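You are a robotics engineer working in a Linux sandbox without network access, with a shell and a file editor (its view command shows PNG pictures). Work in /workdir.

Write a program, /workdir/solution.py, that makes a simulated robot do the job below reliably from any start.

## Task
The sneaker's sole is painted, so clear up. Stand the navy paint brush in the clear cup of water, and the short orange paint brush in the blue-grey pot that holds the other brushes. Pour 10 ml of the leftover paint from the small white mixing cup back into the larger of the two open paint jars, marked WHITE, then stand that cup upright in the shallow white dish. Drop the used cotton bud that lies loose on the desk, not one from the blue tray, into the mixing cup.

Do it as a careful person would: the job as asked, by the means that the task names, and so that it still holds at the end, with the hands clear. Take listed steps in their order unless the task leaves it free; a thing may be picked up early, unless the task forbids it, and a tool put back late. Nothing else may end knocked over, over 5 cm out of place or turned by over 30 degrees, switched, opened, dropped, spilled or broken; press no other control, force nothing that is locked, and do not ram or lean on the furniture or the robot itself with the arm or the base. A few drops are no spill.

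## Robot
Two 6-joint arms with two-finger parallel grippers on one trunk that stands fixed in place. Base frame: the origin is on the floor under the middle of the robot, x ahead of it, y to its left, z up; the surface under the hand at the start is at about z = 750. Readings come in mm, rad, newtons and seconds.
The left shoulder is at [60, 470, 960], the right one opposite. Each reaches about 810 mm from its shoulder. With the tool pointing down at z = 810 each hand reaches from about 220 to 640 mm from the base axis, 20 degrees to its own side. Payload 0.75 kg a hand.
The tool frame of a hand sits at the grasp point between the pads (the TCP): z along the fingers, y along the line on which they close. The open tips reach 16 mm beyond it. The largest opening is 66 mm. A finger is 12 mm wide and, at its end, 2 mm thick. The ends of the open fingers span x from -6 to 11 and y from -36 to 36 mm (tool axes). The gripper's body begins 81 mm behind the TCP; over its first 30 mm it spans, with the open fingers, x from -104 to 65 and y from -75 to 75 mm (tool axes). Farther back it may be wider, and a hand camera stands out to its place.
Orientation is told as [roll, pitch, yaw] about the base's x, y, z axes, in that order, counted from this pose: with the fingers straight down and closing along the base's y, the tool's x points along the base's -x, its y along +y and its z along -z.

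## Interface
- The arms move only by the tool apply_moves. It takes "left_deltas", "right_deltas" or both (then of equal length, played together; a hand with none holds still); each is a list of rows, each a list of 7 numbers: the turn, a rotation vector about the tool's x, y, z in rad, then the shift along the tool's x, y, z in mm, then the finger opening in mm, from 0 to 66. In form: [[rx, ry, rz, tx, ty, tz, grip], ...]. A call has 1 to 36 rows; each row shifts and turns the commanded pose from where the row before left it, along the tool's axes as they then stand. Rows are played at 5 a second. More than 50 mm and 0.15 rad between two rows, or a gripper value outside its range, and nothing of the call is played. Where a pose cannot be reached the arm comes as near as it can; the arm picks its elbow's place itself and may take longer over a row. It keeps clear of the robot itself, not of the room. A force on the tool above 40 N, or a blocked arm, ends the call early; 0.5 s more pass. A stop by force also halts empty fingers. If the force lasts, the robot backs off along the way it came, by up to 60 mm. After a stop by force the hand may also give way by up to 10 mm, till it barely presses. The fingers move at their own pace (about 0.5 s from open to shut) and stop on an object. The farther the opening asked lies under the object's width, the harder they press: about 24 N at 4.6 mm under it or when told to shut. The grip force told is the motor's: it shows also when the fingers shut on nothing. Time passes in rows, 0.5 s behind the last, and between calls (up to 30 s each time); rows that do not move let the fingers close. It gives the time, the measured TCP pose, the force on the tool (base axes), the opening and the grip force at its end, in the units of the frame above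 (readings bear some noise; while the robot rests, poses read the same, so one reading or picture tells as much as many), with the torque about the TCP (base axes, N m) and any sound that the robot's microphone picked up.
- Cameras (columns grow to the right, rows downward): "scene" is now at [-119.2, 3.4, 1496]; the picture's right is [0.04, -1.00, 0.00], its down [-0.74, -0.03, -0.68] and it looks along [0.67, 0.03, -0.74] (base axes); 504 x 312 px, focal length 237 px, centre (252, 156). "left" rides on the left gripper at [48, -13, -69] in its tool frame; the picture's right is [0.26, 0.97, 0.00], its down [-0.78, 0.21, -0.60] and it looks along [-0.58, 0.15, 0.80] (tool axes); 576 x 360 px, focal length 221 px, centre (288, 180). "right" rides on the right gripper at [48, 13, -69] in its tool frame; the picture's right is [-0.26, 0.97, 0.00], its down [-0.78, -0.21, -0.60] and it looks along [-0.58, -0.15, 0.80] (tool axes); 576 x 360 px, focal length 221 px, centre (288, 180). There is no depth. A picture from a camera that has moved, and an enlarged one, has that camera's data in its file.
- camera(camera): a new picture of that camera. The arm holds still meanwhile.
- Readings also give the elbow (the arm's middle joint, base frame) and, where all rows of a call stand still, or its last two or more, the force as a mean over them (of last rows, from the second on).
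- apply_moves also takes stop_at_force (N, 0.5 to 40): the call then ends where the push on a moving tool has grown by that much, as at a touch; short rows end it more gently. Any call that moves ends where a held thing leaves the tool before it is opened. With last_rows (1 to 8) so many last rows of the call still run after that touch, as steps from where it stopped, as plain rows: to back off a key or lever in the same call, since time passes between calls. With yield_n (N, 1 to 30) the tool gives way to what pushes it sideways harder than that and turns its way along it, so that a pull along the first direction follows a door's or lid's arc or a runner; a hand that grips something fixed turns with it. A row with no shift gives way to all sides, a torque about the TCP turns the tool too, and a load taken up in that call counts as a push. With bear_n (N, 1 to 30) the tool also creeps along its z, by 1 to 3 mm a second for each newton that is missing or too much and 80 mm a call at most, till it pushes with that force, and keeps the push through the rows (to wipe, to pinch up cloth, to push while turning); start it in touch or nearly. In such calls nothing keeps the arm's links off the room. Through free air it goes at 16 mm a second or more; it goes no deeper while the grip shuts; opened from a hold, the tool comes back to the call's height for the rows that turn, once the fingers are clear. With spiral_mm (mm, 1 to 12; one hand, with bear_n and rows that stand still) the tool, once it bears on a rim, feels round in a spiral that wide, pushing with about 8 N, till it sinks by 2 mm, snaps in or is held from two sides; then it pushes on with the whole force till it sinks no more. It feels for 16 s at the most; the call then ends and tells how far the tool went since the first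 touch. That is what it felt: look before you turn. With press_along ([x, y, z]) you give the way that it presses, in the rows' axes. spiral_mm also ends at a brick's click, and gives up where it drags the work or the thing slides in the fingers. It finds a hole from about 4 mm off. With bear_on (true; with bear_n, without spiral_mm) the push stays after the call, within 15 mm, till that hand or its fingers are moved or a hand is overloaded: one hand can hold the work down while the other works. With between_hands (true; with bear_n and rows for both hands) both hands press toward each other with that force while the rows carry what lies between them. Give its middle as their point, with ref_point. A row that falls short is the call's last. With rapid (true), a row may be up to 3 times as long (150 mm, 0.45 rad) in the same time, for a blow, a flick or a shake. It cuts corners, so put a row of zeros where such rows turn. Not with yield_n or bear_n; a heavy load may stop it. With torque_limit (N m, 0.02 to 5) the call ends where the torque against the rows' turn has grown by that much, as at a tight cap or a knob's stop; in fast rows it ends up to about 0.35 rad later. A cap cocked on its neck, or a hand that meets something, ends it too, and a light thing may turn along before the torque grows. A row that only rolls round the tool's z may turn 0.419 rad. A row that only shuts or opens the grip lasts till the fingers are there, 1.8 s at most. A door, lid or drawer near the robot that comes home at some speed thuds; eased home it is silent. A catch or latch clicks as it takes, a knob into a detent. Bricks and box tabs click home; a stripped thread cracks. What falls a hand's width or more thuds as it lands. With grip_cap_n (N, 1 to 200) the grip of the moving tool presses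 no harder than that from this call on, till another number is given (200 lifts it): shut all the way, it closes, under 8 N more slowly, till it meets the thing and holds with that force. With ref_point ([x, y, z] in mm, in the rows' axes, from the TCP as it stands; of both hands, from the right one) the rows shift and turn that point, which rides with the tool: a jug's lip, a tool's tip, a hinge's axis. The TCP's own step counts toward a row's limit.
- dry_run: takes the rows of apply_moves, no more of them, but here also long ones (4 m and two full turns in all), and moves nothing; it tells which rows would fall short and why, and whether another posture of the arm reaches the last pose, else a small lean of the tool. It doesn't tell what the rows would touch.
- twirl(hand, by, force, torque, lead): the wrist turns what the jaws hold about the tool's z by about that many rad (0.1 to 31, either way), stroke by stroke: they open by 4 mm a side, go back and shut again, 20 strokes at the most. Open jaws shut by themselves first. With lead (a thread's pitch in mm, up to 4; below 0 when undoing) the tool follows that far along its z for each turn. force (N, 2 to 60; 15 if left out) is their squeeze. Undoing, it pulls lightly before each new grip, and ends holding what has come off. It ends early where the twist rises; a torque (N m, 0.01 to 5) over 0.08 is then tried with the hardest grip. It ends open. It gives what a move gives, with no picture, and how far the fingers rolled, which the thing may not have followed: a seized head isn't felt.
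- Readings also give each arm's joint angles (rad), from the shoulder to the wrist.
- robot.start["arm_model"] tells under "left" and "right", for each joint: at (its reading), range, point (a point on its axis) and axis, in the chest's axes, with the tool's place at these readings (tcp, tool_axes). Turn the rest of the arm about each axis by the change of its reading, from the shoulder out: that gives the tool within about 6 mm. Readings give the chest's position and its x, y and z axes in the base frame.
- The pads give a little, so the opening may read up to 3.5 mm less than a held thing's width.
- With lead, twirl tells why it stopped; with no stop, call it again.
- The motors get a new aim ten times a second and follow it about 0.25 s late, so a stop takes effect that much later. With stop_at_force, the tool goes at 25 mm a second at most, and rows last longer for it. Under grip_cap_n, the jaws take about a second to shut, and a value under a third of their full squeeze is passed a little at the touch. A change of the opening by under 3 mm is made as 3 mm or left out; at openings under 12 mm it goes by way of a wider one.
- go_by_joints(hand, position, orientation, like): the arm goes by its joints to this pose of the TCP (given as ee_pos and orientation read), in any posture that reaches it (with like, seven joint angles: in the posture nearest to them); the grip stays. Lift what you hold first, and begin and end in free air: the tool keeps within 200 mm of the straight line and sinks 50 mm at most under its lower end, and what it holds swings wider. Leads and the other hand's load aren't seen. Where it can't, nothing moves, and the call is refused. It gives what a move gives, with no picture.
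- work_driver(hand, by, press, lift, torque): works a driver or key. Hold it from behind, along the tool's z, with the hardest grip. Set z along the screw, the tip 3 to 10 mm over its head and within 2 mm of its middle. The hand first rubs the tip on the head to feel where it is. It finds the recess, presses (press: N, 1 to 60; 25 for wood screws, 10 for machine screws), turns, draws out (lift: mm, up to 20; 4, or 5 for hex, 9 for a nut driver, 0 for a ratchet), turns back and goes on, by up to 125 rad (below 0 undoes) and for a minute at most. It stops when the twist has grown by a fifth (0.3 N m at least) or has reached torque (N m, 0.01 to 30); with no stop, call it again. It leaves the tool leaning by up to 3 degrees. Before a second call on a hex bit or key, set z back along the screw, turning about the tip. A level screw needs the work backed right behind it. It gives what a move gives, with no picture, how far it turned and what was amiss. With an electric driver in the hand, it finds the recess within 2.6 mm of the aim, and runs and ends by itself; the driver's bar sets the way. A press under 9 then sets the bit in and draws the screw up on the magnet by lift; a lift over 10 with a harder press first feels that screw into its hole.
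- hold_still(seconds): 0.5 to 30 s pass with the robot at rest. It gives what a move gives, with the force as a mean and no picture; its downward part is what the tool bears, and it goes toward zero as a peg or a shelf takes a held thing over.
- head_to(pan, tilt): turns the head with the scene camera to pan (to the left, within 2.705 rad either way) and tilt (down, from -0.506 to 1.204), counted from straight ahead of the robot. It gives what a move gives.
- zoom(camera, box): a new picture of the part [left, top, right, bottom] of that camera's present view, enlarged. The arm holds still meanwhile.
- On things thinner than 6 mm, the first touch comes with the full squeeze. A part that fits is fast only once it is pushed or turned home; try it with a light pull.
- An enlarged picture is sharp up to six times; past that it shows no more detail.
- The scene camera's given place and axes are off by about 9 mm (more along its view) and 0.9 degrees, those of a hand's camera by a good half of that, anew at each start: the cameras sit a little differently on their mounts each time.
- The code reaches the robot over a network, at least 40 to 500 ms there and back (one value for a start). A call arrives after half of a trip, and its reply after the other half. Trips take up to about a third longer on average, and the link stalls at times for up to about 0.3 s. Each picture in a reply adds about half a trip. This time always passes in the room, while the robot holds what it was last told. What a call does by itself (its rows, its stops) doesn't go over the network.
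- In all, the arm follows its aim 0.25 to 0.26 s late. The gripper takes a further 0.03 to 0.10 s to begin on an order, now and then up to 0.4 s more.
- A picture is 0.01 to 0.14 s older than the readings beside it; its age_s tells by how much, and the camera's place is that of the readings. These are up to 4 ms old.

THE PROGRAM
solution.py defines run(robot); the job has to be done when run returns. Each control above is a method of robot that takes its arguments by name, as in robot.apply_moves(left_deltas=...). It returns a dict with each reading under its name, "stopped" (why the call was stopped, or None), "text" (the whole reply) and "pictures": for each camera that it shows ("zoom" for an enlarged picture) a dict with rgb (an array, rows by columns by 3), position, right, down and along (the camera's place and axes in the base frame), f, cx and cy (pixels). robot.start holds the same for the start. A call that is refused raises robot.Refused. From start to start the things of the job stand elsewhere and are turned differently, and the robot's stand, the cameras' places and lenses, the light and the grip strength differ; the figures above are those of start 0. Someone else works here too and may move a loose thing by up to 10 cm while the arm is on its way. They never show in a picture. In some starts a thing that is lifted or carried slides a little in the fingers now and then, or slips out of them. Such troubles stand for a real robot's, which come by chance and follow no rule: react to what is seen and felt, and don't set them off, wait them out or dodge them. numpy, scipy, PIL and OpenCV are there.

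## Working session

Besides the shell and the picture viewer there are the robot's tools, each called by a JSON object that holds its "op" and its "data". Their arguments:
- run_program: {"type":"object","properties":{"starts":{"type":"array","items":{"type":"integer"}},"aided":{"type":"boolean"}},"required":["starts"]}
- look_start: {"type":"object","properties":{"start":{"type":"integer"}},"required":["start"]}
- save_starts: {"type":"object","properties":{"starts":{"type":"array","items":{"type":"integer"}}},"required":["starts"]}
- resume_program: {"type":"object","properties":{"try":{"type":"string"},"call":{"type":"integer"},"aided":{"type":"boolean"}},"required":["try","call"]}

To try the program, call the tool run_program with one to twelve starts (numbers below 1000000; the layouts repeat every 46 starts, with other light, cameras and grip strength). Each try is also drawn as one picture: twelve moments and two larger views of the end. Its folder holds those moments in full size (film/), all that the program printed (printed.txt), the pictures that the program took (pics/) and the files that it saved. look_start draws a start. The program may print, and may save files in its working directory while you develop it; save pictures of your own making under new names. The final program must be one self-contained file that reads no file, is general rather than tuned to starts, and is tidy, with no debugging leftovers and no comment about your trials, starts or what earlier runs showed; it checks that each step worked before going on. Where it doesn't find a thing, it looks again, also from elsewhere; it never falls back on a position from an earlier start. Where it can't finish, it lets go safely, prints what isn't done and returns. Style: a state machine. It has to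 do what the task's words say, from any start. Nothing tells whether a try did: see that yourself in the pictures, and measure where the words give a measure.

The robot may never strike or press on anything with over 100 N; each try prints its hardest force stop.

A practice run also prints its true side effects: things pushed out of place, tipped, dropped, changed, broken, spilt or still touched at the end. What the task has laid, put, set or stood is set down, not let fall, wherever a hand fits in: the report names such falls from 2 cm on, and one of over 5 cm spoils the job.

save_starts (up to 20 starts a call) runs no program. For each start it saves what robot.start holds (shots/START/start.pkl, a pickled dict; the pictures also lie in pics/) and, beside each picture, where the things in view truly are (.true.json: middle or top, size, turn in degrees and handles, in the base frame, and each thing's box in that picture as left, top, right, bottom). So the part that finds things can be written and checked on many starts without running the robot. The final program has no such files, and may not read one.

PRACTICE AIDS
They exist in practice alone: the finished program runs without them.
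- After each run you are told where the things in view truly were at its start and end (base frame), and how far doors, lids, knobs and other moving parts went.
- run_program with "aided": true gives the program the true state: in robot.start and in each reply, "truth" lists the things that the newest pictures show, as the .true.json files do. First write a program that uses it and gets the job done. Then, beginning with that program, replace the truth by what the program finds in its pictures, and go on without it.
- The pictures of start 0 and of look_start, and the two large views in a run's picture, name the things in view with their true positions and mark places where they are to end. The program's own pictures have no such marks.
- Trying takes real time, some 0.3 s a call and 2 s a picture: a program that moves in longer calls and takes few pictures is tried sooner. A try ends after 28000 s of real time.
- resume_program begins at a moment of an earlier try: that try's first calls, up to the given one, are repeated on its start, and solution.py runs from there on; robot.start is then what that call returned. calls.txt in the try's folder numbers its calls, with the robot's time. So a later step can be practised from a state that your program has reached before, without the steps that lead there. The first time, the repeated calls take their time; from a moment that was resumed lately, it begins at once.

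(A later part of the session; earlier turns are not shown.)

View /workdir/tmp/a1.png

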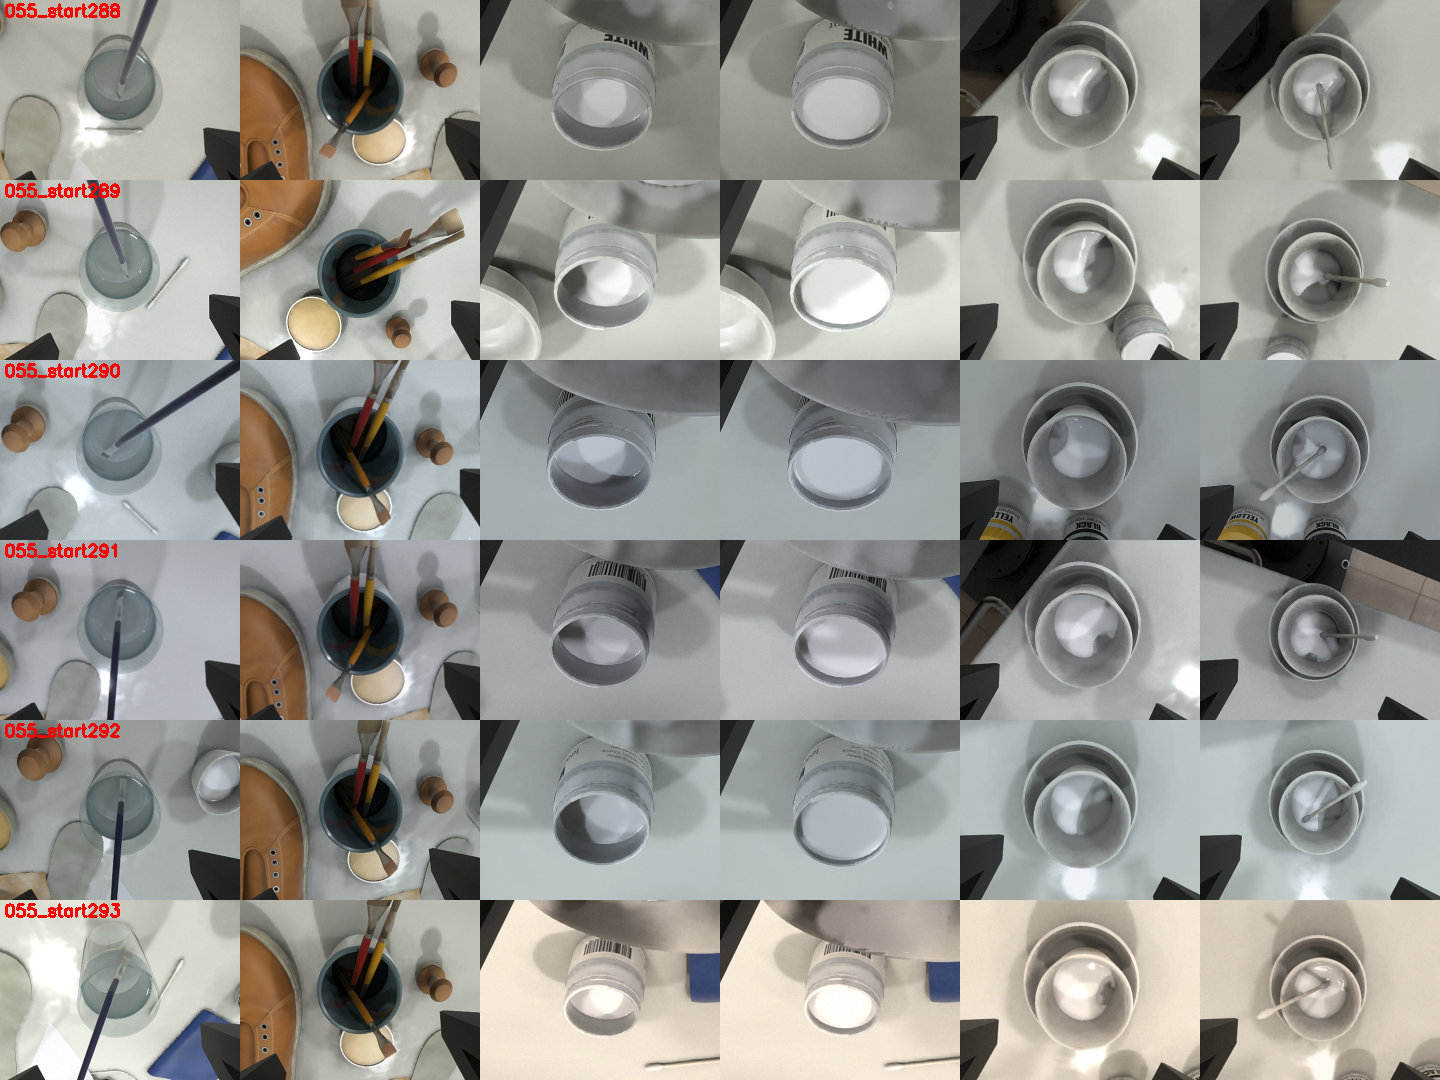

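View /workdir/tmp/a2.png

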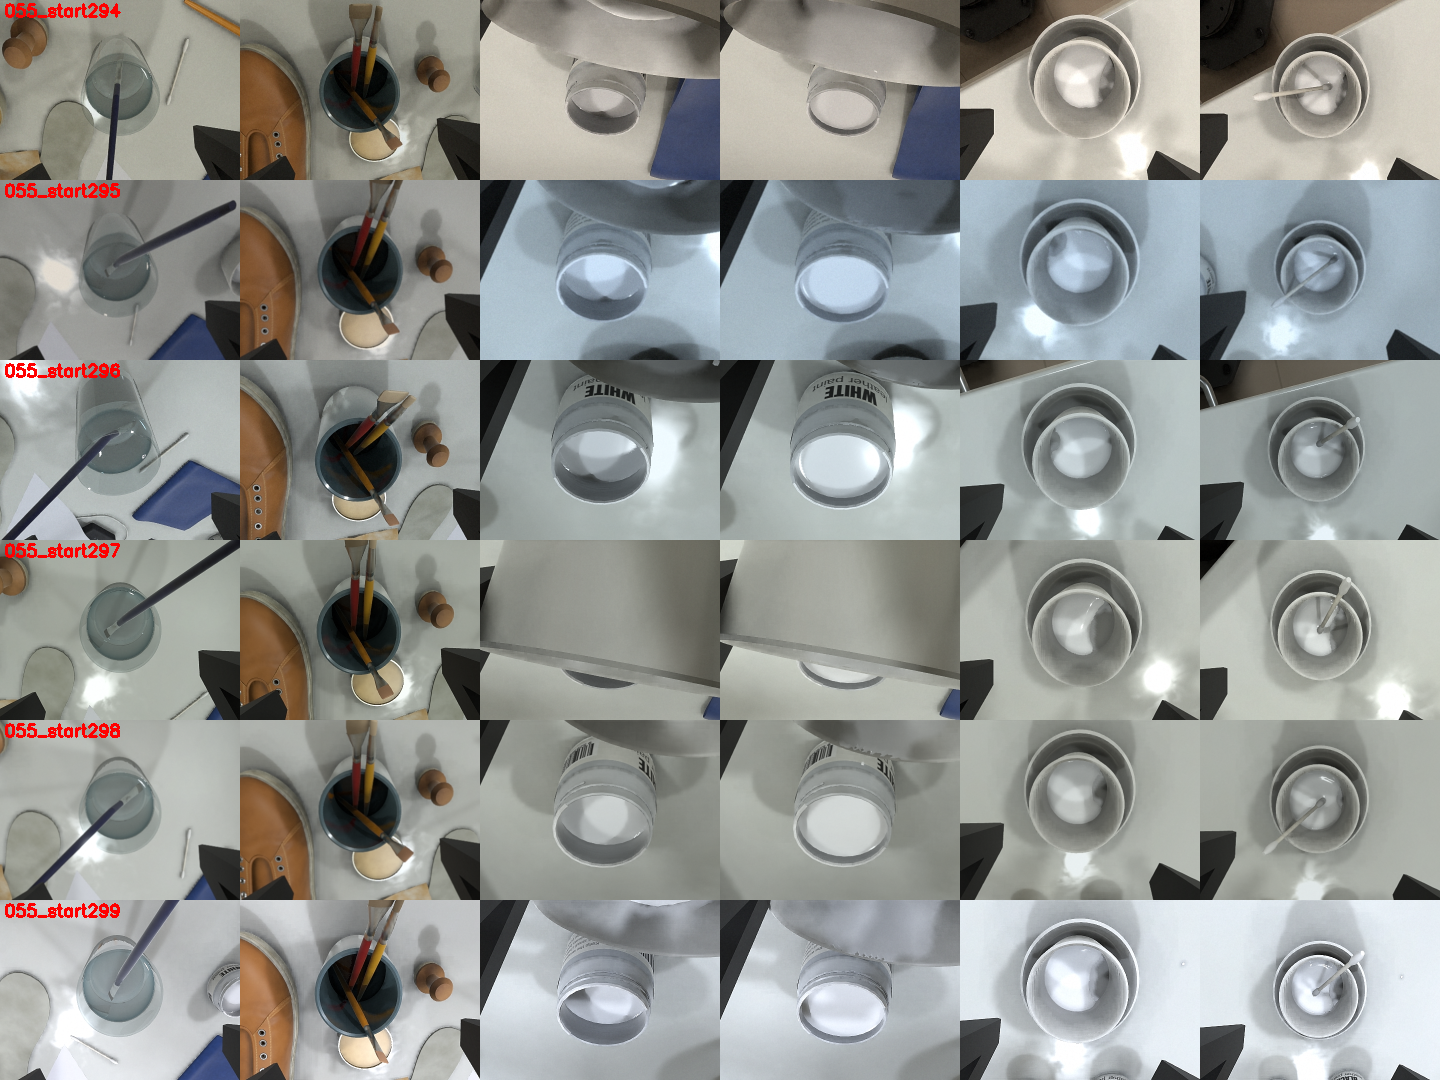

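View /workdir/runs/055_start289/film.png

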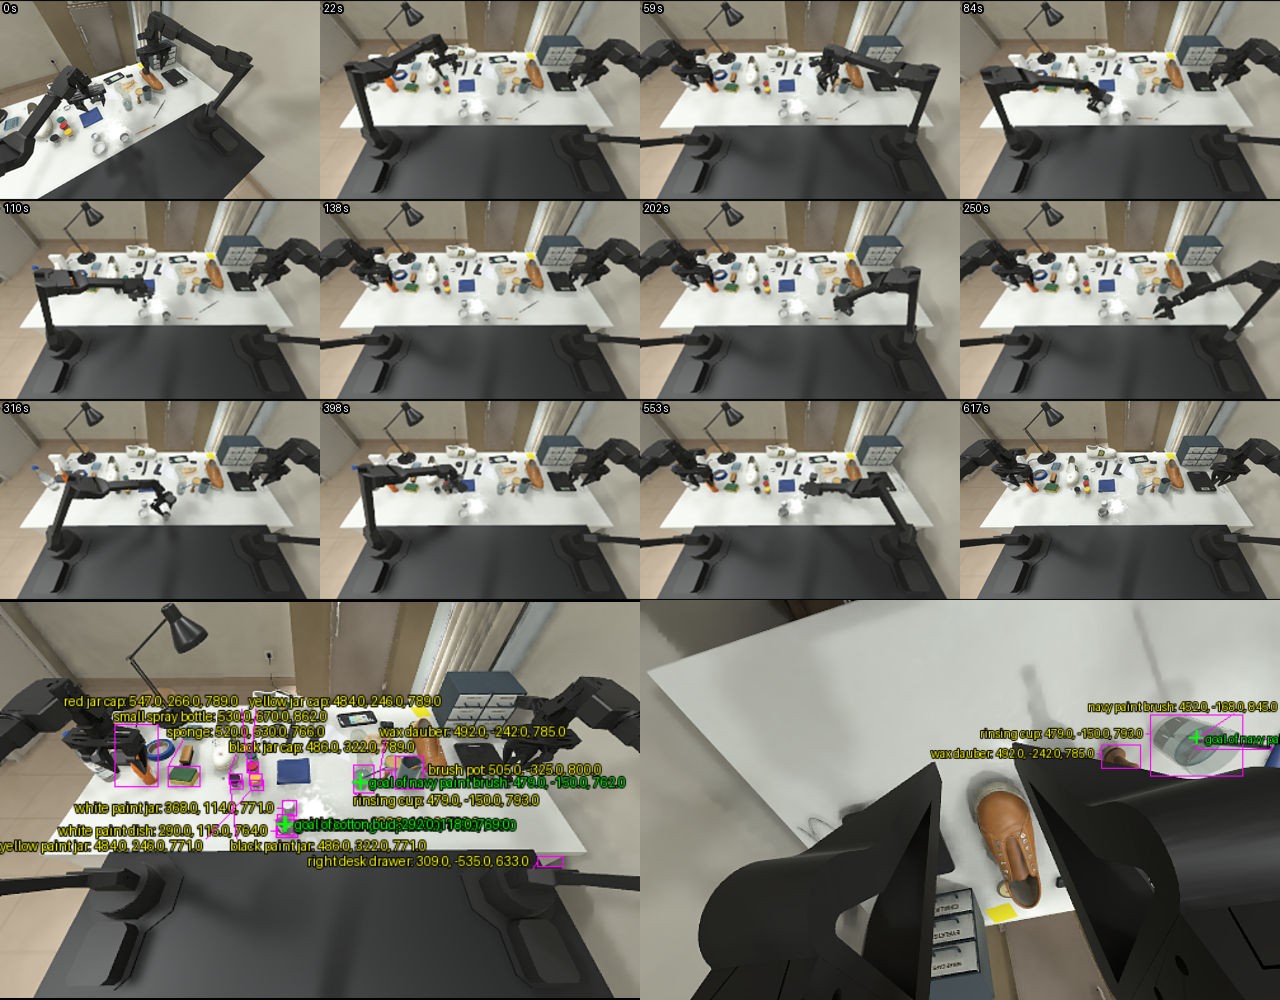

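{"op": "run_program", "data": {"starts": [300,301,302,303,304,305,306,307,308,309,310,311]}}

```text
start 300: the program ran to its end; ended at 480 s after 300 calls; force stops 0; side effects: none; picture: runs/056_start300/film.png
truly, at the start (base frame, mm): navy paint brush middle [313.0, -309.0, 753.0], turned -134.0 degrees; rinsing cup middle [472.0, -175.0, 793.0], turned -4.0 degrees; short orange paint brush middle [377.0, -90.0, 753.0], turned 119.0 degrees; brush pot middle [505.0, -325.0, 800.0], turned 180.0 degrees; mixing cup middle [364.0, 37.0, 773.0], turned -36.0 degrees; white paint jar middle [408.0, 173.0, 771.0], turned 85.0 degrees; white paint dish middle [353.0, 269.0, 764.0], turned -179.0 degrees; cotton bud middle [517.0, -11.0, 752.0], turned -15.0 degrees; yellow paint brush middle [484.0, -319.0, 837.0], turned -178.0 degrees; wax dauber middle [492.0, -242.0, 785.0], turned -180.0 degrees; yellow jar cap middle [484.0, 246.0, 789.0], turned -90.0 degrees; yellow paint jar middle [484.0, 246.0, 771.0], turned -90.0 degrees; folded cleaning cloth middle [555.0, 110.0, 753.0], its own corners [[617.0, 180.0, 751.0], [610.0, 181.0, 753.0], [611.0, 177.0, 754.0], [615.0, 173.0, 756.0]], 27% lying open; open wax tin middle [590.0, -295.0, 760.0], turned 180.0 degrees; black jar cap middle [486.0, 322.0, 789.0], turned -90.0 degrees; red jar cap middle [547.0, 266.0, 789.0], turned -90.0 degrees
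truly, at the end (base frame, mm): navy paint brush middle [445.0, -159.0, 842.0], turned -32.0 degrees; rinsing cup middle [472.0, -175.0, 793.0], turned -4.0 degrees; brush pot middle [505.0, -325.0, 800.0], turned 180.0 degrees; mixing cup middle [354.0, 269.0, 780.0], turned 43.0 degrees; white paint jar middle [408.0, 173.0, 771.0], turned 85.0 degrees; white paint dish middle [353.0, 269.0, 764.0], turned -179.0 degrees; cotton bud middle [357.0, 277.0, 792.0], turned -108.0 degrees; black jar cap middle [486.0, 322.0, 789.0], turned -90.0 degrees; sponge middle [520.0, 530.0, 766.0]; small spray bottle middle [530.0, 670.0, 862.0], turned -150.0 degrees; black paint jar middle [486.0, 322.0, 771.0], turned -90.0 degrees; yellow jar cap middle [484.0, 246.0, 789.0], turned -90.0 degrees; wax dauber middle [492.0, -242.0, 785.0], turned -180.0 degrees; yellow paint jar middle [484.0, 246.0, 771.0], turned -90.0 degrees; red jar cap middle [547.0, 266.0, 789.0], turned -90.0 degrees; right desk drawer middle [309.0, -535.0, 633.0], slid to 0.0 (shut 0.0, open 220.0)
truly, parts that move: small spray bottle trigger turns from 0 (shut) to 20 (open) degrees: -0 at the start, -0 to -0 on the way, -0 at the end; right desk drawer slides from 0 (shut) to 220 (open) mm: 0 at the start, 0 to 0 on the way, 0 at the end
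by its level the jar has got 9.7 ml

start 301: the program ran to its end; ended at 487 s after 321 calls; force stops 0; side effects: none; picture: runs/056_start301/film.png
truly, at the start (base frame, mm): navy paint brush middle [327.0, -90.0, 753.0], turned -64.0 degrees; rinsing cup middle [526.0, 67.0, 793.0], turned 3.0 degrees; short orange paint brush middle [337.0, 53.0, 753.0], turned 165.0 degrees; brush pot middle [555.0, -175.0, 800.0], turned 180.0 degrees; mixing cup middle [340.0, 170.0, 773.0], turned 154.0 degrees; white paint jar middle [419.0, 218.0, 771.0], turned 1.0 degrees; white paint dish middle [347.0, 305.0, 764.0], turned 112.0 degrees; cotton bud middle [549.0, 146.0, 752.0], turned 122.0 degrees; yellow paint brush middle [534.0, -169.0, 837.0], turned -178.0 degrees; red paint brush middle [535.0, -182.0, 838.0], turned 179.0 degrees; wax dauber middle [542.0, -92.0, 785.0], turned 180.0 degrees; yellow jar cap middle [534.0, 396.0, 789.0], turned -90.0 degrees; yellow paint jar middle [534.0, 396.0, 771.0], turned -90.0 degrees; folded cleaning cloth middle [605.0, 260.0, 753.0], its own corners [[667.0, 330.0, 751.0], [661.0, 330.0, 753.0], [661.0, 326.0, 754.0], [665.0, 323.0, 756.0]], 27% lying open; red jar cap middle [597.0, 416.0, 789.0], turned -90.0 degrees; black jar cap middle [536.0, 472.0, 789.0], turned -90.0 degrees
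truly, at the end (base frame, mm): navy paint brush middle [512.0, 39.0, 842.0], turned 63.0 degrees; rinsing cup middle [526.0, 67.0, 793.0], turned 3.0 degrees; short orange paint brush middle [571.0, -176.0, 821.0], turned 49.0 degrees; brush pot middle [555.0, -175.0, 800.0], turned 180.0 degrees; mixing cup middle [347.0, 305.0, 780.0], turned -134.0 degrees; white paint jar middle [419.0, 218.0, 771.0], turned 1.0 degrees; white paint dish middle [347.0, 305.0, 764.0], turned 112.0 degrees; cotton bud middle [330.0, 314.0, 799.0], turned 150.0 degrees; black jar cap middle [536.0, 472.0, 789.0], turned -90.0 degrees; yellow jar cap middle [534.0, 396.0, 789.0], turned -90.0 degrees; black paint jar middle [536.0, 472.0, 771.0], turned -90.0 degrees; yellow paint jar middle [534.0, 396.0, 771.0], turned -90.0 degrees; kitchen scale tare button middle [554.0, -555.0, 769.0], slid to -0.0 (shut 0.0, open 2.0); red jar cap middle [597.0, 416.0, 789.0], turned -90.0 degrees; red paint jar middle [597.0, 416.0, 771.0], turned -90.0 degrees; right desk drawer middle [359.0, -385.0, 633.0], slid to 0.0 (shut 0.0, open 220.0)
truly, parts that move: kitchen scale tare button slides from 0 (shut) to 2 (open) mm: -0 at the start, -0 to -0 on the way, -0 at the end; middle desk drawer slides from 0 (shut) to 220 (open) mm: 0 at the start, 0 to 0 on the way, 0 at the end; right desk drawer slides from 0 (shut) to 220 (open) mm: 0 at the start, 0 to 0 on the way, 0 at the end
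by its level the jar has got 10.3 ml

start 302: the program ran to its end; ended at 567 s after 339 calls; force stops 0; side effects: none; picture: runs/056_start302/film.png
truly, at the start (base frame, mm): navy paint brush middle [333.0, -220.0, 753.0], turned -45.0 degrees; rinsing cup middle [455.0, -50.0, 793.0], turned -30.0 degrees; short orange paint brush middle [255.0, -77.0, 753.0], turned -149.0 degrees; brush pot middle [505.0, -225.0, 800.0], turned 180.0 degrees; mixing cup middle [257.0, 192.0, 773.0], turned -136.0 degrees; white paint jar middle [450.0, 254.0, 771.0], turned 125.0 degrees; white paint dish middle [353.0, 157.0, 764.0], turned -5.0 degrees; cotton bud middle [520.0, 60.0, 752.0], turned 132.0 degrees; red paint brush middle [485.0, -232.0, 838.0], turned 179.0 degrees; yellow paint brush middle [484.0, -219.0, 837.0], turned -178.0 degrees; yellow jar cap middle [484.0, 346.0, 789.0], turned -90.0 degrees; wax dauber middle [492.0, -142.0, 785.0], turned -180.0 degrees; yellow paint jar middle [484.0, 346.0, 771.0], turned -90.0 degrees; folded cleaning cloth middle [555.0, 210.0, 753.0], its own corners [[617.0, 280.0, 751.0], [610.0, 281.0, 753.0], [611.0, 277.0, 754.0], [615.0, 273.0, 756.0]], 27% lying open; red jar cap middle [547.0, 366.0, 789.0], turned -90.0 degrees; black jar cap middle [486.0, 422.0, 789.0], turned -90.0 degrees
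truly, at the end (base frame, mm): navy paint brush middle [423.0, -48.0, 843.0], turned -7.0 degrees; rinsing cup middle [455.0, -50.0, 793.0], turned -30.0 degrees; short orange paint brush middle [521.0, -226.0, 821.0], turned 51.0 degrees; brush pot middle [505.0, -225.0, 800.0], turned 180.0 degrees; mixing cup middle [352.0, 157.0, 780.0], turned -75.0 degrees; white paint jar middle [450.0, 254.0, 771.0], turned 125.0 degrees; white paint dish middle [353.0, 157.0, 764.0], turned -5.0 degrees; cotton bud middle [356.0, 142.0, 796.0], turned -76.0 degrees; black jar cap middle [486.0, 422.0, 789.0], turned -90.0 degrees; yellow jar cap middle [484.0, 346.0, 789.0], turned -90.0 degrees; black paint jar middle [486.0, 422.0, 771.0], turned -90.0 degrees; yellow paint jar middle [484.0, 346.0, 771.0], turned -90.0 degrees; kitchen scale tare button middle [504.0, -605.0, 769.0], slid to -0.0 (shut 0.0, open 2.0); red jar cap middle [547.0, 366.0, 789.0], turned -90.0 degrees; red paint jar middle [547.0, 366.0, 771.0], turned -90.0 degrees; sponge middle [520.0, 630.0, 766.0]
truly, parts that move: kitchen scale tare button slides from 0 (shut) to 2 (open) mm: -0 at the start, -0 to -0 on the way, -0 at the end; middle desk drawer slides from 0 (shut) to 220 (open) mm: 0 at the start, 0 to 0 on the way, 0 at the end
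by its level the jar has got 9.7 ml

start 303: the program ran to its end; ended at 665 s after 376 calls; force stops 0; side effects: none; picture: runs/056_start303/film.png
truly, at the start (base frame, mm): navy paint brush middle [301.0, -298.0, 753.0], turned 129.0 degrees; rinsing cup middle [408.0, -65.0, 793.0], turned 117.0 degrees; short orange paint brush middle [302.0, 20.0, 753.0], turned -169.0 degrees; brush pot middle [455.0, -225.0, 800.0], turned 180.0 degrees; mixing cup middle [287.0, 138.0, 773.0], turned -86.0 degrees; white paint jar middle [360.0, 266.0, 771.0], turned -139.0 degrees; white paint dish middle [298.0, 421.0, 764.0], turned -36.0 degrees; cotton bud middle [432.0, 95.0, 752.0], turned 71.0 degrees; yellow paint brush middle [434.0, -219.0, 837.0], turned -178.0 degrees; red paint brush middle [435.0, -232.0, 838.0], turned 179.0 degrees; wax dauber middle [442.0, -142.0, 785.0], turned -180.0 degrees; open wax tin middle [540.0, -195.0, 760.0], turned 180.0 degrees; yellow jar cap middle [434.0, 346.0, 789.0], turned -90.0 degrees; grey insole middle [632.0, -77.0, 752.0], turned 3.0 degrees; yellow paint jar middle [434.0, 346.0, 771.0], turned -90.0 degrees; red jar cap middle [497.0, 366.0, 789.0], turned -90.0 degrees
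truly, at the end (base frame, mm): rinsing cup middle [408.0, -65.0, 793.0], turned 117.0 degrees; short orange paint brush middle [473.0, -224.0, 822.0], turned 58.0 degrees; brush pot middle [455.0, -225.0, 800.0], turned 180.0 degrees; mixing cup middle [299.0, 423.0, 780.0], turned -73.0 degrees; white paint jar middle [360.0, 266.0, 771.0], turned -139.0 degrees; white paint dish middle [298.0, 421.0, 764.0], turned -36.0 degrees; cotton bud middle [294.0, 438.0, 796.0], turned 105.0 degrees; black jar cap middle [436.0, 422.0, 789.0], turned -90.0 degrees; yellow jar cap middle [434.0, 346.0, 789.0], turned -90.0 degrees; black paint jar middle [436.0, 422.0, 771.0], turned -90.0 degrees; red paint brush middle [435.0, -232.0, 837.0], turned 179.0 degrees; yellow paint jar middle [434.0, 346.0, 771.0], turned -90.0 degrees; red jar cap middle [497.0, 366.0, 789.0], turned -90.0 degrees; kitchen scale tare button middle [454.0, -605.0, 769.0], slid to -0.0 (shut 0.0, open 2.0); yellow paint brush middle [434.0, -219.0, 837.0], turned -178.0 degrees; red paint jar middle [497.0, 366.0, 771.0], turned -90.0 degrees
truly, parts that move: kitchen scale tare button slides from 0 (shut) to 2 (open) mm: -0 at the start, -0 to -0 on the way, -0 at the end
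by its level the jar has got 10.4 ml

start 304: the program ran to its end; ended at 663 s after 358 calls; force stops 0; side effects: none; picture: runs/056_start304/film.png
truly, at the start (base frame, mm): navy paint brush middle [351.0, -165.0, 753.0], turned -164.0 degrees; rinsing cup middle [569.0, 9.0, 793.0], turned -2.0 degrees; short orange paint brush middle [341.0, -85.0, 753.0], turned 174.0 degrees; brush pot middle [505.0, -225.0, 800.0], turned 180.0 degrees; mixing cup middle [431.0, -13.0, 773.0], turned -141.0 degrees; white paint jar middle [398.0, 249.0, 771.0], turned -154.0 degrees; white paint dish middle [237.0, 188.0, 764.0], turned 178.0 degrees; cotton bud middle [487.0, 62.0, 752.0], turned -151.0 degrees; red paint brush middle [485.0, -232.0, 838.0], turned 179.0 degrees; yellow paint brush middle [484.0, -219.0, 837.0], turned -178.0 degrees; wax dauber middle [492.0, -142.0, 785.0], turned -180.0 degrees; yellow jar cap middle [484.0, 346.0, 789.0], turned -90.0 degrees; yellow paint jar middle [484.0, 346.0, 771.0], turned -90.0 degrees; folded cleaning cloth middle [555.0, 210.0, 753.0], its own corners [[617.0, 280.0, 751.0], [610.0, 281.0, 753.0], [611.0, 277.0, 754.0], [615.0, 273.0, 756.0]], 27% lying open; open wax tin middle [590.0, -195.0, 760.0], turned 180.0 degrees; red jar cap middle [547.0, 366.0, 789.0], turned -90.0 degrees
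truly, at the end (base frame, mm): navy paint brush middle [597.0, 23.0, 842.0], turned -150.0 degrees; rinsing cup middle [569.0, 9.0, 793.0], turned -2.0 degrees; short orange paint brush middle [521.0, -220.0, 822.0], turned 74.0 degrees; brush pot middle [505.0, -225.0, 800.0], turned 180.0 degrees; mixing cup middle [237.0, 188.0, 780.0], turned 176.0 degrees; white paint jar middle [398.0, 249.0, 771.0], turned -154.0 degrees; white paint dish middle [237.0, 188.0, 764.0], turned 178.0 degrees; cotton bud middle [233.0, 207.0, 799.0], turned 105.0 degrees; black jar cap middle [486.0, 422.0, 789.0], turned -90.0 degrees; yellow jar cap middle [484.0, 346.0, 789.0], turned -90.0 degrees; black paint jar middle [486.0, 422.0, 771.0], turned -90.0 degrees; yellow paint jar middle [484.0, 346.0, 771.0], turned -90.0 degrees; kitchen scale tare button middle [504.0, -605.0, 769.0], slid to -0.0 (shut 0.0, open 2.0); red jar cap middle [547.0, 366.0, 789.0], turned -90.0 degrees; red paint jar middle [547.0, 366.0, 771.0], turned -90.0 degrees; sponge middle [520.0, 630.0, 766.0]
truly, parts that move: kitchen scale tare button slides from 0 (shut) to 2 (open) mm: -0 at the start, -0 to -0 on the way, -0 at the end; middle desk drawer slides from 0 (shut) to 220 (open) mm: 0 at the start, 0 to 0 on the way, 0 at the end
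by its level the jar has got 10.8 ml

start 305: the program ran to its end; ended at 500 s after 333 calls; force stops 0; side effects: none; picture: runs/056_start305/film.png
truly, at the start (base frame, mm): navy paint brush middle [272.0, -350.0, 753.0], turned 151.0 degrees; rinsing cup middle [496.0, -163.0, 793.0], turned 180.0 degrees; short orange paint brush middle [374.0, -154.0, 753.0], turned 33.0 degrees; brush pot middle [505.0, -325.0, 800.0], turned 180.0 degrees; mixing cup middle [416.0, -35.0, 773.0], turned -129.0 degrees; white paint jar middle [338.0, 81.0, 771.0], turned 175.0 degrees; white paint dish middle [345.0, 327.0, 764.0], turned -47.0 degrees; cotton bud middle [503.0, -77.0, 752.0], turned 96.0 degrees; yellow paint brush middle [484.0, -319.0, 837.0], turned -178.0 degrees; wax dauber middle [492.0, -242.0, 785.0], turned 180.0 degrees; yellow jar cap middle [484.0, 246.0, 789.0], turned -90.0 degrees; yellow paint jar middle [484.0, 246.0, 771.0], turned -90.0 degrees; folded cleaning cloth middle [555.0, 110.0, 753.0], its own corners [[617.0, 180.0, 751.0], [610.0, 180.0, 753.0], [611.0, 176.0, 754.0], [615.0, 173.0, 756.0]], 27% lying open; open wax tin middle [590.0, -295.0, 760.0], turned 180.0 degrees; red jar cap middle [547.0, 266.0, 789.0], turned -90.0 degrees; black jar cap middle [486.0, 322.0, 789.0], turned -90.0 degrees
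truly, at the end (base frame, mm): navy paint brush middle [524.0, -178.0, 842.0], turned 150.0 degrees; rinsing cup middle [496.0, -163.0, 793.0], turned 180.0 degrees; short orange paint brush middle [521.0, -323.0, 822.0], turned -46.0 degrees; brush pot middle [505.0, -325.0, 800.0], turned 180.0 degrees; mixing cup middle [408.0, 312.0, 780.0], turned -26.0 degrees; white paint jar middle [338.0, 81.0, 771.0], turned 175.0 degrees; white paint dish middle [408.0, 313.0, 764.0], turned -47.0 degrees; cotton bud middle [406.0, 331.0, 800.0], turned 91.0 degrees; black jar cap middle [486.0, 322.0, 789.0], turned -90.0 degrees; sponge middle [520.0, 530.0, 766.0]; small spray bottle middle [530.0, 670.0, 862.0], turned -150.0 degrees; black paint jar middle [486.0, 322.0, 771.0], turned -90.0 degrees; yellow jar cap middle [484.0, 246.0, 789.0], turned -90.0 degrees; wax dauber middle [492.0, -242.0, 785.0], turned 180.0 degrees; yellow paint jar middle [484.0, 246.0, 771.0], turned -90.0 degrees; red jar cap middle [547.0, 266.0, 789.0], turned -90.0 degrees
truly, parts that move: right desk drawer slides from 0 (shut) to 220 (open) mm: 0 at the start, 0 to 0 on the way, 0 at the end; middle desk drawer slides from 0 (shut) to 220 (open) mm: 0 at the start, 0 to 0 on the way, 0 at the end
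by its level the jar has got 9.6 ml

start 306: the program ran to its end; ended at 472 s after 332 calls; force stops 0; side effects: none; picture: runs/056_start306/film.png
truly, at the start (base frame, mm): navy paint brush middle [276.0, -355.0, 753.0], turned 118.0 degrees; rinsing cup middle [439.0, -106.0, 793.0], turned 56.0 degrees; short orange paint brush middle [235.0, -71.0, 753.0], turned -39.0 degrees; brush pot middle [455.0, -275.0, 800.0], turned 180.0 degrees; mixing cup middle [381.0, 125.0, 773.0], turned -180.0 degrees; white paint jar middle [310.0, 128.0, 771.0], turned 104.0 degrees; white paint dish middle [348.0, 249.0, 764.0], turned 82.0 degrees; cotton bud middle [498.0, -21.0, 752.0], turned -42.0 degrees; red paint brush middle [435.0, -282.0, 838.0], turned 179.0 degrees; yellow paint brush middle [434.0, -269.0, 837.0], turned -178.0 degrees; wax dauber middle [442.0, -192.0, 785.0], turned 180.0 degrees; yellow jar cap middle [434.0, 296.0, 789.0], turned -90.0 degrees; open wax tin middle [540.0, -245.0, 760.0], turned 180.0 degrees; folded cleaning cloth middle [505.0, 160.0, 753.0], its own corners [[567.0, 230.0, 751.0], [560.0, 230.0, 753.0], [561.0, 226.0, 754.0], [565.0, 223.0, 756.0]], 27% lying open; yellow paint jar middle [434.0, 296.0, 771.0], turned -90.0 degrees; red jar cap middle [497.0, 316.0, 789.0], turned -90.0 degrees
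truly, at the end (base frame, mm): rinsing cup middle [439.0, -106.0, 793.0], turned 56.0 degrees; short orange paint brush middle [471.0, -276.0, 821.0], turned 52.0 degrees; brush pot middle [455.0, -275.0, 800.0], turned 180.0 degrees; mixing cup middle [348.0, 251.0, 780.0], turned -121.0 degrees; white paint jar middle [310.0, 128.0, 771.0], turned 104.0 degrees; white paint dish middle [348.0, 249.0, 764.0], turned 82.0 degrees; cotton bud middle [343.0, 270.0, 799.0], turned -75.0 degrees; black jar cap middle [436.0, 372.0, 789.0], turned -90.0 degrees; black paint jar middle [436.0, 372.0, 771.0], turned -90.0 degrees; yellow jar cap middle [434.0, 296.0, 789.0], turned -90.0 degrees; sponge middle [470.0, 580.0, 766.0]; yellow paint jar middle [434.0, 296.0, 771.0], turned -90.0 degrees; red jar cap middle [497.0, 316.0, 789.0], turned -90.0 degrees; kitchen scale tare button middle [454.0, -655.0, 769.0], slid to -0.0 (shut 0.0, open 2.0); small spray bottle middle [480.0, 720.0, 862.0], turned -150.0 degrees; red paint jar middle [497.0, 316.0, 771.0], turned -90.0 degrees
truly, parts that move: kitchen scale tare button slides from 0 (shut) to 2 (open) mm: -0 at the start, -0 to -0 on the way, -0 at the end
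by its level the jar has got 9.5 ml
trouble: the cotton bud is not in the hand

start 307: the program ran to its end; ended at 601 s after 393 calls; force stops 0; side effects: none; picture: runs/056_start307/film.png
truly, at the start (base frame, mm): navy paint brush middle [234.0, -338.0, 753.0], turned -72.0 degrees; rinsing cup middle [456.0, -160.0, 793.0], turned 104.0 degrees; short orange paint brush middle [322.0, -135.0, 753.0], turned -44.0 degrees; brush pot middle [505.0, -325.0, 800.0], turned 180.0 degrees; mixing cup middle [298.0, 41.0, 773.0], turned 30.0 degrees; white paint jar middle [439.0, 174.0, 771.0], turned -104.0 degrees; white paint dish middle [246.0, 314.0, 764.0], turned -153.0 degrees; cotton bud middle [469.0, -76.0, 752.0], turned -136.0 degrees; yellow jar cap middle [484.0, 246.0, 789.0], turned -90.0 degrees; yellow paint jar middle [484.0, 246.0, 771.0], turned -90.0 degrees; red paint brush middle [484.0, -332.0, 838.0], turned 179.0 degrees; yellow paint brush middle [484.0, -319.0, 837.0], turned -178.0 degrees; black jar cap middle [486.0, 322.0, 789.0], turned -90.0 degrees; red jar cap middle [547.0, 266.0, 789.0], turned -90.0 degrees; folded cleaning cloth middle [555.0, 110.0, 753.0], its own corners [[617.0, 180.0, 751.0], [610.0, 180.0, 753.0], [611.0, 176.0, 754.0], [615.0, 173.0, 756.0]], 27% lying open; black paint jar middle [486.0, 322.0, 771.0], turned -90.0 degrees
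truly, at the end (base frame, mm): navy paint brush middle [424.0, -163.0, 844.0], turned 11.0 degrees; rinsing cup middle [456.0, -160.0, 793.0], turned 104.0 degrees; short orange paint brush middle [522.0, -323.0, 822.0], turned 65.0 degrees; brush pot middle [505.0, -325.0, 800.0], turned 180.0 degrees; mixing cup middle [244.0, 315.0, 780.0], turned 49.0 degrees; white paint jar middle [439.0, 174.0, 771.0], turned -104.0 degrees; white paint dish middle [246.0, 314.0, 764.0], turned -153.0 degrees; cotton bud middle [237.0, 331.0, 797.0], turned -60.0 degrees; red paint brush middle [484.0, -332.0, 837.0], turned 179.0 degrees; yellow paint brush middle [484.0, -319.0, 837.0], turned -178.0 degrees; black jar cap middle [486.0, 322.0, 789.0], turned -90.0 degrees; sponge middle [520.0, 530.0, 766.0]; small spray bottle middle [530.0, 670.0, 862.0], turned -150.0 degrees; black paint jar middle [486.0, 322.0, 771.0], turned -90.0 degrees; yellow jar cap middle [484.0, 246.0, 789.0], turned -90.0 degrees; wax dauber middle [492.0, -242.0, 785.0], turned 180.0 degrees
truly, parts that move: middle desk drawer slides from 0 (shut) to 220 (open) mm: 0 at the start, 0 to 0 on the way, 0 at the end; small spray bottle trigger turns from 0 (shut) to 20 (open) degrees: -0 at the start, -0 to -0 on the way, -0 at the end; right desk drawer slides from 0 (shut) to 220 (open) mm: 0 at the start, 0 to 0 on the way, 0 at the end; left desk drawer slides from 0 (shut) to 220 (open) mm: 0 at the start, 0 to 0 on the way, 0 at the end
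by its level the jar has got 9.9 ml

start 308: the program ran to its end; ended at 535 s after 346 calls; force stops 0; side effects: none; picture: runs/056_start308/film.png
truly, at the start (base frame, mm): navy paint brush middle [315.0, -383.0, 753.0], turned 101.0 degrees; rinsing cup middle [503.0, -91.0, 793.0], turned 97.0 degrees; short orange paint brush middle [283.0, -205.0, 753.0], turned 153.0 degrees; brush pot middle [505.0, -325.0, 800.0], turned 180.0 degrees; mixing cup middle [355.0, 146.0, 773.0], turned -13.0 degrees; white paint jar middle [310.0, 58.0, 771.0], turned 83.0 degrees; white paint dish middle [241.0, 256.0, 764.0], turned 28.0 degrees; cotton bud middle [578.0, -43.0, 752.0], turned 120.0 degrees; yellow paint brush middle [484.0, -319.0, 837.0], turned -178.0 degrees; wax dauber middle [492.0, -242.0, 785.0], turned 180.0 degrees; yellow jar cap middle [484.0, 246.0, 789.0], turned -90.0 degrees; yellow paint jar middle [484.0, 246.0, 771.0], turned -90.0 degrees; folded cleaning cloth middle [555.0, 110.0, 753.0], its own corners [[617.0, 180.0, 751.0], [610.0, 180.0, 753.0], [611.0, 176.0, 754.0], [615.0, 173.0, 756.0]], 27% lying open; open wax tin middle [590.0, -295.0, 760.0], turned 180.0 degrees; red jar cap middle [547.0, 266.0, 789.0], turned -90.0 degrees; black jar cap middle [486.0, 322.0, 789.0], turned -90.0 degrees
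truly, at the end (base frame, mm): navy paint brush middle [471.0, -90.0, 844.0], turned -3.0 degrees; rinsing cup middle [503.0, -91.0, 793.0], turned 97.0 degrees; short orange paint brush middle [521.0, -321.0, 822.0], turned 69.0 degrees; brush pot middle [505.0, -325.0, 800.0], turned 180.0 degrees; mixing cup middle [240.0, 256.0, 780.0], turned -162.0 degrees; white paint jar middle [310.0, 58.0, 771.0], turned 83.0 degrees; white paint dish middle [241.0, 256.0, 764.0], turned 28.0 degrees; cotton bud middle [236.0, 275.0, 800.0], turned 105.0 degrees; black jar cap middle [486.0, 322.0, 789.0], turned -90.0 degrees; sponge middle [520.0, 530.0, 766.0]; small spray bottle middle [530.0, 670.0, 862.0], turned -150.0 degrees; black paint jar middle [486.0, 322.0, 771.0], turned -90.0 degrees; yellow jar cap middle [484.0, 246.0, 789.0], turned -90.0 degrees; wax dauber middle [492.0, -242.0, 785.0], turned 180.0 degrees; yellow paint jar middle [484.0, 246.0, 771.0], turned -90.0 degrees; red jar cap middle [547.0, 266.0, 789.0], turned -90.0 degrees
truly, parts that move: middle desk drawer slides from 0 (shut) to 220 (open) mm: 0 at the start, 0 to 0 on the way, 0 at the end; small spray bottle trigger turns from 0 (shut) to 20 (open) degrees: -0 at the start, -0 to -0 on the way, -0 at the end; right desk drawer slides from 0 (shut) to 220 (open) mm: 0 at the start, 0 to 0 on the way, 0 at the end
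by its level the jar has got 10.1 ml

start 309: the program ran to its end; ended at 664 s after 364 calls; force stops 0; side effects: none; picture: runs/056_start309/film.png
truly, at the start (base frame, mm): navy paint brush middle [320.0, -200.0, 753.0], turned -91.0 degrees; rinsing cup middle [476.0, -10.0, 793.0], turned 33.0 degrees; short orange paint brush middle [348.0, -109.0, 753.0], turned -91.0 degrees; brush pot middle [505.0, -275.0, 800.0], turned 180.0 degrees; mixing cup middle [336.0, 144.0, 773.0], turned -40.0 degrees; white paint jar middle [327.0, 225.0, 771.0], turned 7.0 degrees; white paint dish middle [351.0, 341.0, 764.0], turned -148.0 degrees; cotton bud middle [574.0, -42.0, 752.0], turned 132.0 degrees; yellow jar cap middle [484.0, 296.0, 789.0], turned -90.0 degrees; yellow paint brush middle [484.0, -269.0, 837.0], turned -178.0 degrees; yellow paint jar middle [484.0, 296.0, 771.0], turned -90.0 degrees; wax dauber middle [492.0, -192.0, 785.0], turned 180.0 degrees; black jar cap middle [486.0, 372.0, 789.0], turned -90.0 degrees; red jar cap middle [547.0, 316.0, 789.0], turned -90.0 degrees; folded cleaning cloth middle [555.0, 160.0, 753.0], its own corners [[617.0, 230.0, 751.0], [610.0, 230.0, 753.0], [611.0, 226.0, 754.0], [615.0, 223.0, 756.0]], 27% lying open; black paint jar middle [486.0, 372.0, 771.0], turned -90.0 degrees
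truly, at the end (base frame, mm): rinsing cup middle [476.0, -10.0, 793.0], turned 33.0 degrees; brush pot middle [505.0, -275.0, 800.0], turned 180.0 degrees; mixing cup middle [349.0, 341.0, 780.0], turned -54.0 degrees; white paint jar middle [327.0, 225.0, 771.0], turned 7.0 degrees; white paint dish middle [351.0, 341.0, 764.0], turned -148.0 degrees; cotton bud middle [354.0, 328.0, 795.0], turned -81.0 degrees; red paint brush middle [484.0, -281.0, 837.0], turned 179.0 degrees; black jar cap middle [486.0, 372.0, 789.0], turned -90.0 degrees; yellow paint brush middle [484.0, -269.0, 837.0], turned -178.0 degrees; black paint jar middle [486.0, 372.0, 771.0], turned -90.0 degrees; yellow jar cap middle [484.0, 296.0, 789.0], turned -90.0 degrees; sponge middle [520.0, 580.0, 766.0]; yellow paint jar middle [484.0, 296.0, 771.0], turned -90.0 degrees; red jar cap middle [547.0, 316.0, 789.0], turned -90.0 degrees; small spray bottle middle [530.0, 720.0, 862.0], turned -150.0 degrees; red paint jar middle [547.0, 316.0, 771.0], turned -90.0 degrees
truly, parts that move: kitchen scale tare button slides from 0 (shut) to 2 (open) mm: -0 at the start, -0 to -0 on the way, -0 at the end
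by its level the jar has got 9.6 ml
trouble: the cotton bud cannot be taken where it was expected

start 310: the program ran to its end; ended at 675 s after 373 calls; force stops 0; side effects: none; picture: runs/056_start310/film.png
truly, at the start (base frame, mm): navy paint brush middle [234.0, -315.0, 753.0], turned 101.0 degrees; rinsing cup middle [471.0, -62.0, 793.0], turned -94.0 degrees; short orange paint brush middle [349.0, 33.0, 753.0], turned -57.0 degrees; brush pot middle [505.0, -275.0, 800.0], turned 180.0 degrees; mixing cup middle [247.0, -2.0, 773.0], turned -129.0 degrees; white paint jar middle [356.0, 135.0, 771.0], turned -87.0 degrees; white paint dish middle [259.0, 156.0, 764.0], turned -90.0 degrees; cotton bud middle [525.0, 42.0, 752.0], turned 45.0 degrees; red paint brush middle [485.0, -282.0, 838.0], turned 179.0 degrees; yellow paint brush middle [484.0, -269.0, 837.0], turned -178.0 degrees; wax dauber middle [492.0, -192.0, 785.0], turned 180.0 degrees; yellow jar cap middle [484.0, 296.0, 789.0], turned -90.0 degrees; folded cleaning cloth middle [555.0, 160.0, 753.0], its own corners [[617.0, 230.0, 751.0], [610.0, 230.0, 753.0], [611.0, 226.0, 754.0], [615.0, 223.0, 756.0]], 27% lying open; yellow paint jar middle [484.0, 296.0, 771.0], turned -90.0 degrees; red jar cap middle [547.0, 316.0, 789.0], turned -90.0 degrees; black jar cap middle [486.0, 372.0, 789.0], turned -90.0 degrees
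truly, at the end (base frame, mm): navy paint brush middle [442.0, -78.0, 845.0], turned 25.0 degrees; rinsing cup middle [471.0, -62.0, 793.0], turned -94.0 degrees; short orange paint brush middle [522.0, -271.0, 822.0], turned 70.0 degrees; brush pot middle [505.0, -275.0, 800.0], turned 180.0 degrees; mixing cup middle [261.0, 157.0, 780.0], turned -129.0 degrees; white paint jar middle [356.0, 135.0, 771.0], turned -87.0 degrees; white paint dish middle [259.0, 156.0, 764.0], turned -90.0 degrees; cotton bud middle [258.0, 141.0, 796.0], turned 75.0 degrees; black jar cap middle [486.0, 372.0, 789.0], turned -90.0 degrees; black paint jar middle [486.0, 372.0, 771.0], turned -90.0 degrees; yellow jar cap middle [484.0, 296.0, 789.0], turned -90.0 degrees; sponge middle [520.0, 580.0, 766.0]; yellow paint jar middle [484.0, 296.0, 771.0], turned -90.0 degrees; red jar cap middle [547.0, 316.0, 789.0], turned -90.0 degrees; kitchen scale tare button middle [504.0, -655.0, 769.0], slid to -0.0 (shut 0.0, open 2.0); small spray bottle middle [530.0, 720.0, 862.0], turned -150.0 degrees
truly, parts that move: kitchen scale tare button slides from 0 (shut) to 2 (open) mm: -0 at the start, -0 to -0 on the way, -0 at the end; middle desk drawer slides from 0 (shut) to 220 (open) mm: 0 at the start, 0 to 0 on the way, 0 at the end; right desk drawer slides from 0 (shut) to 220 (open) mm: 0 at the start, 0 to 0 on the way, 0 at the end; small spray bottle trigger turns from 0 (shut) to 20 (open) degrees: -0 at the start, -0 to -0 on the way, -0 at the end
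trouble: the right hand does not meet the desk
by its level the jar has got 9.7 ml
trouble: the left arm was stopped: stopped in row 2 (left hand): the held thing left the tool; the commanded pose is now the measured one

start 311: the program ran to its end; ended at 539 s after 356 calls; force stops 0; side effects: none; picture: runs/056_start311/film.png
truly, at the start (base frame, mm): navy paint brush middle [291.0, -300.0, 753.0], turned 4.0 degrees; rinsing cup middle [464.0, -32.0, 793.0], turned 73.0 degrees; short orange paint brush middle [325.0, -205.0, 753.0], turned -113.0 degrees; brush pot middle [505.0, -325.0, 800.0], turned 180.0 degrees; mixing cup middle [368.0, 113.0, 773.0], turned 50.0 degrees; white paint jar middle [351.0, 220.0, 771.0], turned 139.0 degrees; white paint dish middle [252.0, 119.0, 764.0], turned -20.0 degrees; cotton bud middle [590.0, -37.0, 752.0], turned -97.0 degrees; yellow jar cap middle [484.0, 246.0, 789.0], turned -90.0 degrees; yellow paint jar middle [484.0, 246.0, 771.0], turned -90.0 degrees; folded cleaning cloth middle [555.0, 110.0, 753.0], its own corners [[617.0, 180.0, 751.0], [610.0, 181.0, 753.0], [611.0, 177.0, 754.0], [615.0, 173.0, 756.0]], 27% lying open; red jar cap middle [547.0, 266.0, 789.0], turned -90.0 degrees; black jar cap middle [486.0, 322.0, 789.0], turned -90.0 degrees; red paint jar middle [547.0, 266.0, 771.0], turned -90.0 degrees; black paint jar middle [486.0, 322.0, 771.0], turned -90.0 degrees; wax dauber middle [492.0, -242.0, 785.0], turned -180.0 degrees
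truly, at the end (base frame, mm): navy paint brush middle [431.0, -29.0, 844.0], turned -4.0 degrees; rinsing cup middle [464.0, -32.0, 793.0], turned 73.0 degrees; short orange paint brush middle [522.0, -325.0, 821.0], turned -54.0 degrees; brush pot middle [505.0, -325.0, 800.0], turned 180.0 degrees; mixing cup middle [251.0, 114.0, 780.0], turned -128.0 degrees; white paint jar middle [351.0, 220.0, 771.0], turned 139.0 degrees; white paint dish middle [252.0, 117.0, 764.0], turned -19.0 degrees; cotton bud middle [247.0, 122.0, 792.0], turned 93.0 degrees; black jar cap middle [486.0, 322.0, 789.0], turned -90.0 degrees; sponge middle [520.0, 530.0, 766.0]; black paint jar middle [486.0, 322.0, 771.0], turned -90.0 degrees; small spray bottle middle [530.0, 670.0, 862.0], turned -150.0 degrees; yellow jar cap middle [484.0, 246.0, 789.0], turned -90.0 degrees; yellow paint jar middle [484.0, 246.0, 771.0], turned -90.0 degrees; wax dauber middle [492.0, -242.0, 785.0], turned -180.0 degrees; red jar cap middle [547.0, 266.0, 789.0], turned -90.0 degrees
truly, parts that move: small spray bottle trigger turns from 0 (shut) to 20 (open) degrees: -0 at the start, -0 to -0 on the way, -0 at the end; middle desk drawer slides from 0 (shut) to 220 (open) mm: 0 at the start, 0 to 0 on the way, 0 at the end; right desk drawer slides from 0 (shut) to 220 (open) mm: 0 at the start, 0 to 0 on the way, 0 at the end
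by its level the jar has got 10.4 ml
```

```bash
cd /workdir && ./py tmp/sheet2.py 056_start300 056_start301 056_start302 056_start303 056_start304 056_start305 && cp tmp/a.png tmp/a1.png && ./py tmp/sheet2.py 056_start306 056_start307 056_start308 056_start309 056_start310 056_start311 && cp tmp/a.png tmp/a2.png; cat tmp/idx.py tmp/m.py; ./py tmp/idx.py 055_start289 | head -150 | tr '\n' ';' | cut -c1-4000
```

```text
import sys,glob,json,numpy as np
r=sys.argv[1]
P=[(f,json.load(open(f[:-3]+'json'))) for f in sorted(glob.glob(f'runs/{r}/pics/*.png'),key=lambda f:int(f.split('/')[-1].split('_')[0]))]
o=[];n=0
for f,j in P:
    k=f.split('/')[-1][:-4]
    if j['position'][2]>1300:
        if not n: o.append('H'+k.split('_')[0])
        n+=1
    else:
        if n: o[-1]+='x%d'%n; n=0
        o.append(k.split('_')[0]+k.split('_')[1][0]+('(%d,%d,%d)'%tuple(j['position']) if 'zoom' not in k else ''))
print(' '.join(o))
# montage of numbered pictures of a run
import sys,glob,numpy as np,cv2
from PIL import Image
T=[]
for a in sys.argv[1:]:
    if '_start' in a: r=a; continue
    f=glob.glob(f'runs/{r}/pics/{int(a):03d}_*.png')[0]; im=cv2.resize(np.array(Image.open(f).convert('RGB')),(480,300),interpolation=cv2.INTER_AREA); cv2.putText(im,r[-2:]+':'+a,(4,16),0,.55,(255,0,0),2); T.append(im)
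while len(T)%3: T.append(T[0]*0)
Image.fromarray(np.vstack([np.hstack(T[i:i+3]) for i in range(0,len(T),3)])).save('tmp/a.png')
H000x1 000l(306,12,1104) 000r(257,-274,1231) H005x7 015l(330,211,1064) 019l(417,159,1067) 023l(373,179,1059) 027l(401,211,1060) H031x6 040r(261,-219,1064) 044r(314,-191,1067) 048r(315,-165,1058) 052r(317,-145,1059) H056x6 065l(228,183,927) 066z 070l(311,179,884) 071z 075l(222,99,882) 076z 080l(293,175,944) 081z 085l(380,185,901) 086z 090l(298,90,900) 091z 095l(213,46,950) 096z 100l(298,28,905) 101z 105l(191,-36,903) 106z 112r(383,-198,1003) 113z 117r(407,-104,958) 118z 122r(477,-218,967) 123z 126r(440,-329,1073) 127z 131r(415,-118,970) 132z 136r(309,-231,836) 153r(306,-235,846) 157r(464,-202,1067) H158x2 167r(420,-168,1036) 168z H171x6 180r(256,-292,833) 196r(256,-293,845) 202r(483,-354,1066) H203x2 212r(439,-327,1075) 213z 216r(484,-318,1083) 217z H220x6 229l(307,27,881) 239l(305,26,892) 243l(470,239,883) 246l(445,215,922) 247z 250l(403,173,920) 251z 256l(351,121,913) 259l(348,119,910) 266l(443,216,920) 267z 271l(468,240,880) 275l(444,216,920) 276z 279l(403,176,918) 280z 284l(348,120,911) 287l(345,118,909) 294l(443,214,920) 295z 300l(469,242,883) 303l(445,215,921) 304z 307l(402,176,918) 308z 313l(344,118,906) 317l(341,116,905) 323l(441,216,915) 324z 329l(405,251,871) 332l(378,226,908) 333z 336l(331,177,885) 345l(251,148,933) 346z H349x6 357r(388,-36,849) 377r(389,-35,856) 383r(296,126,971) H384x2 396l(255,148,966) 397z 400l(291,103,973) 401z H405;
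```

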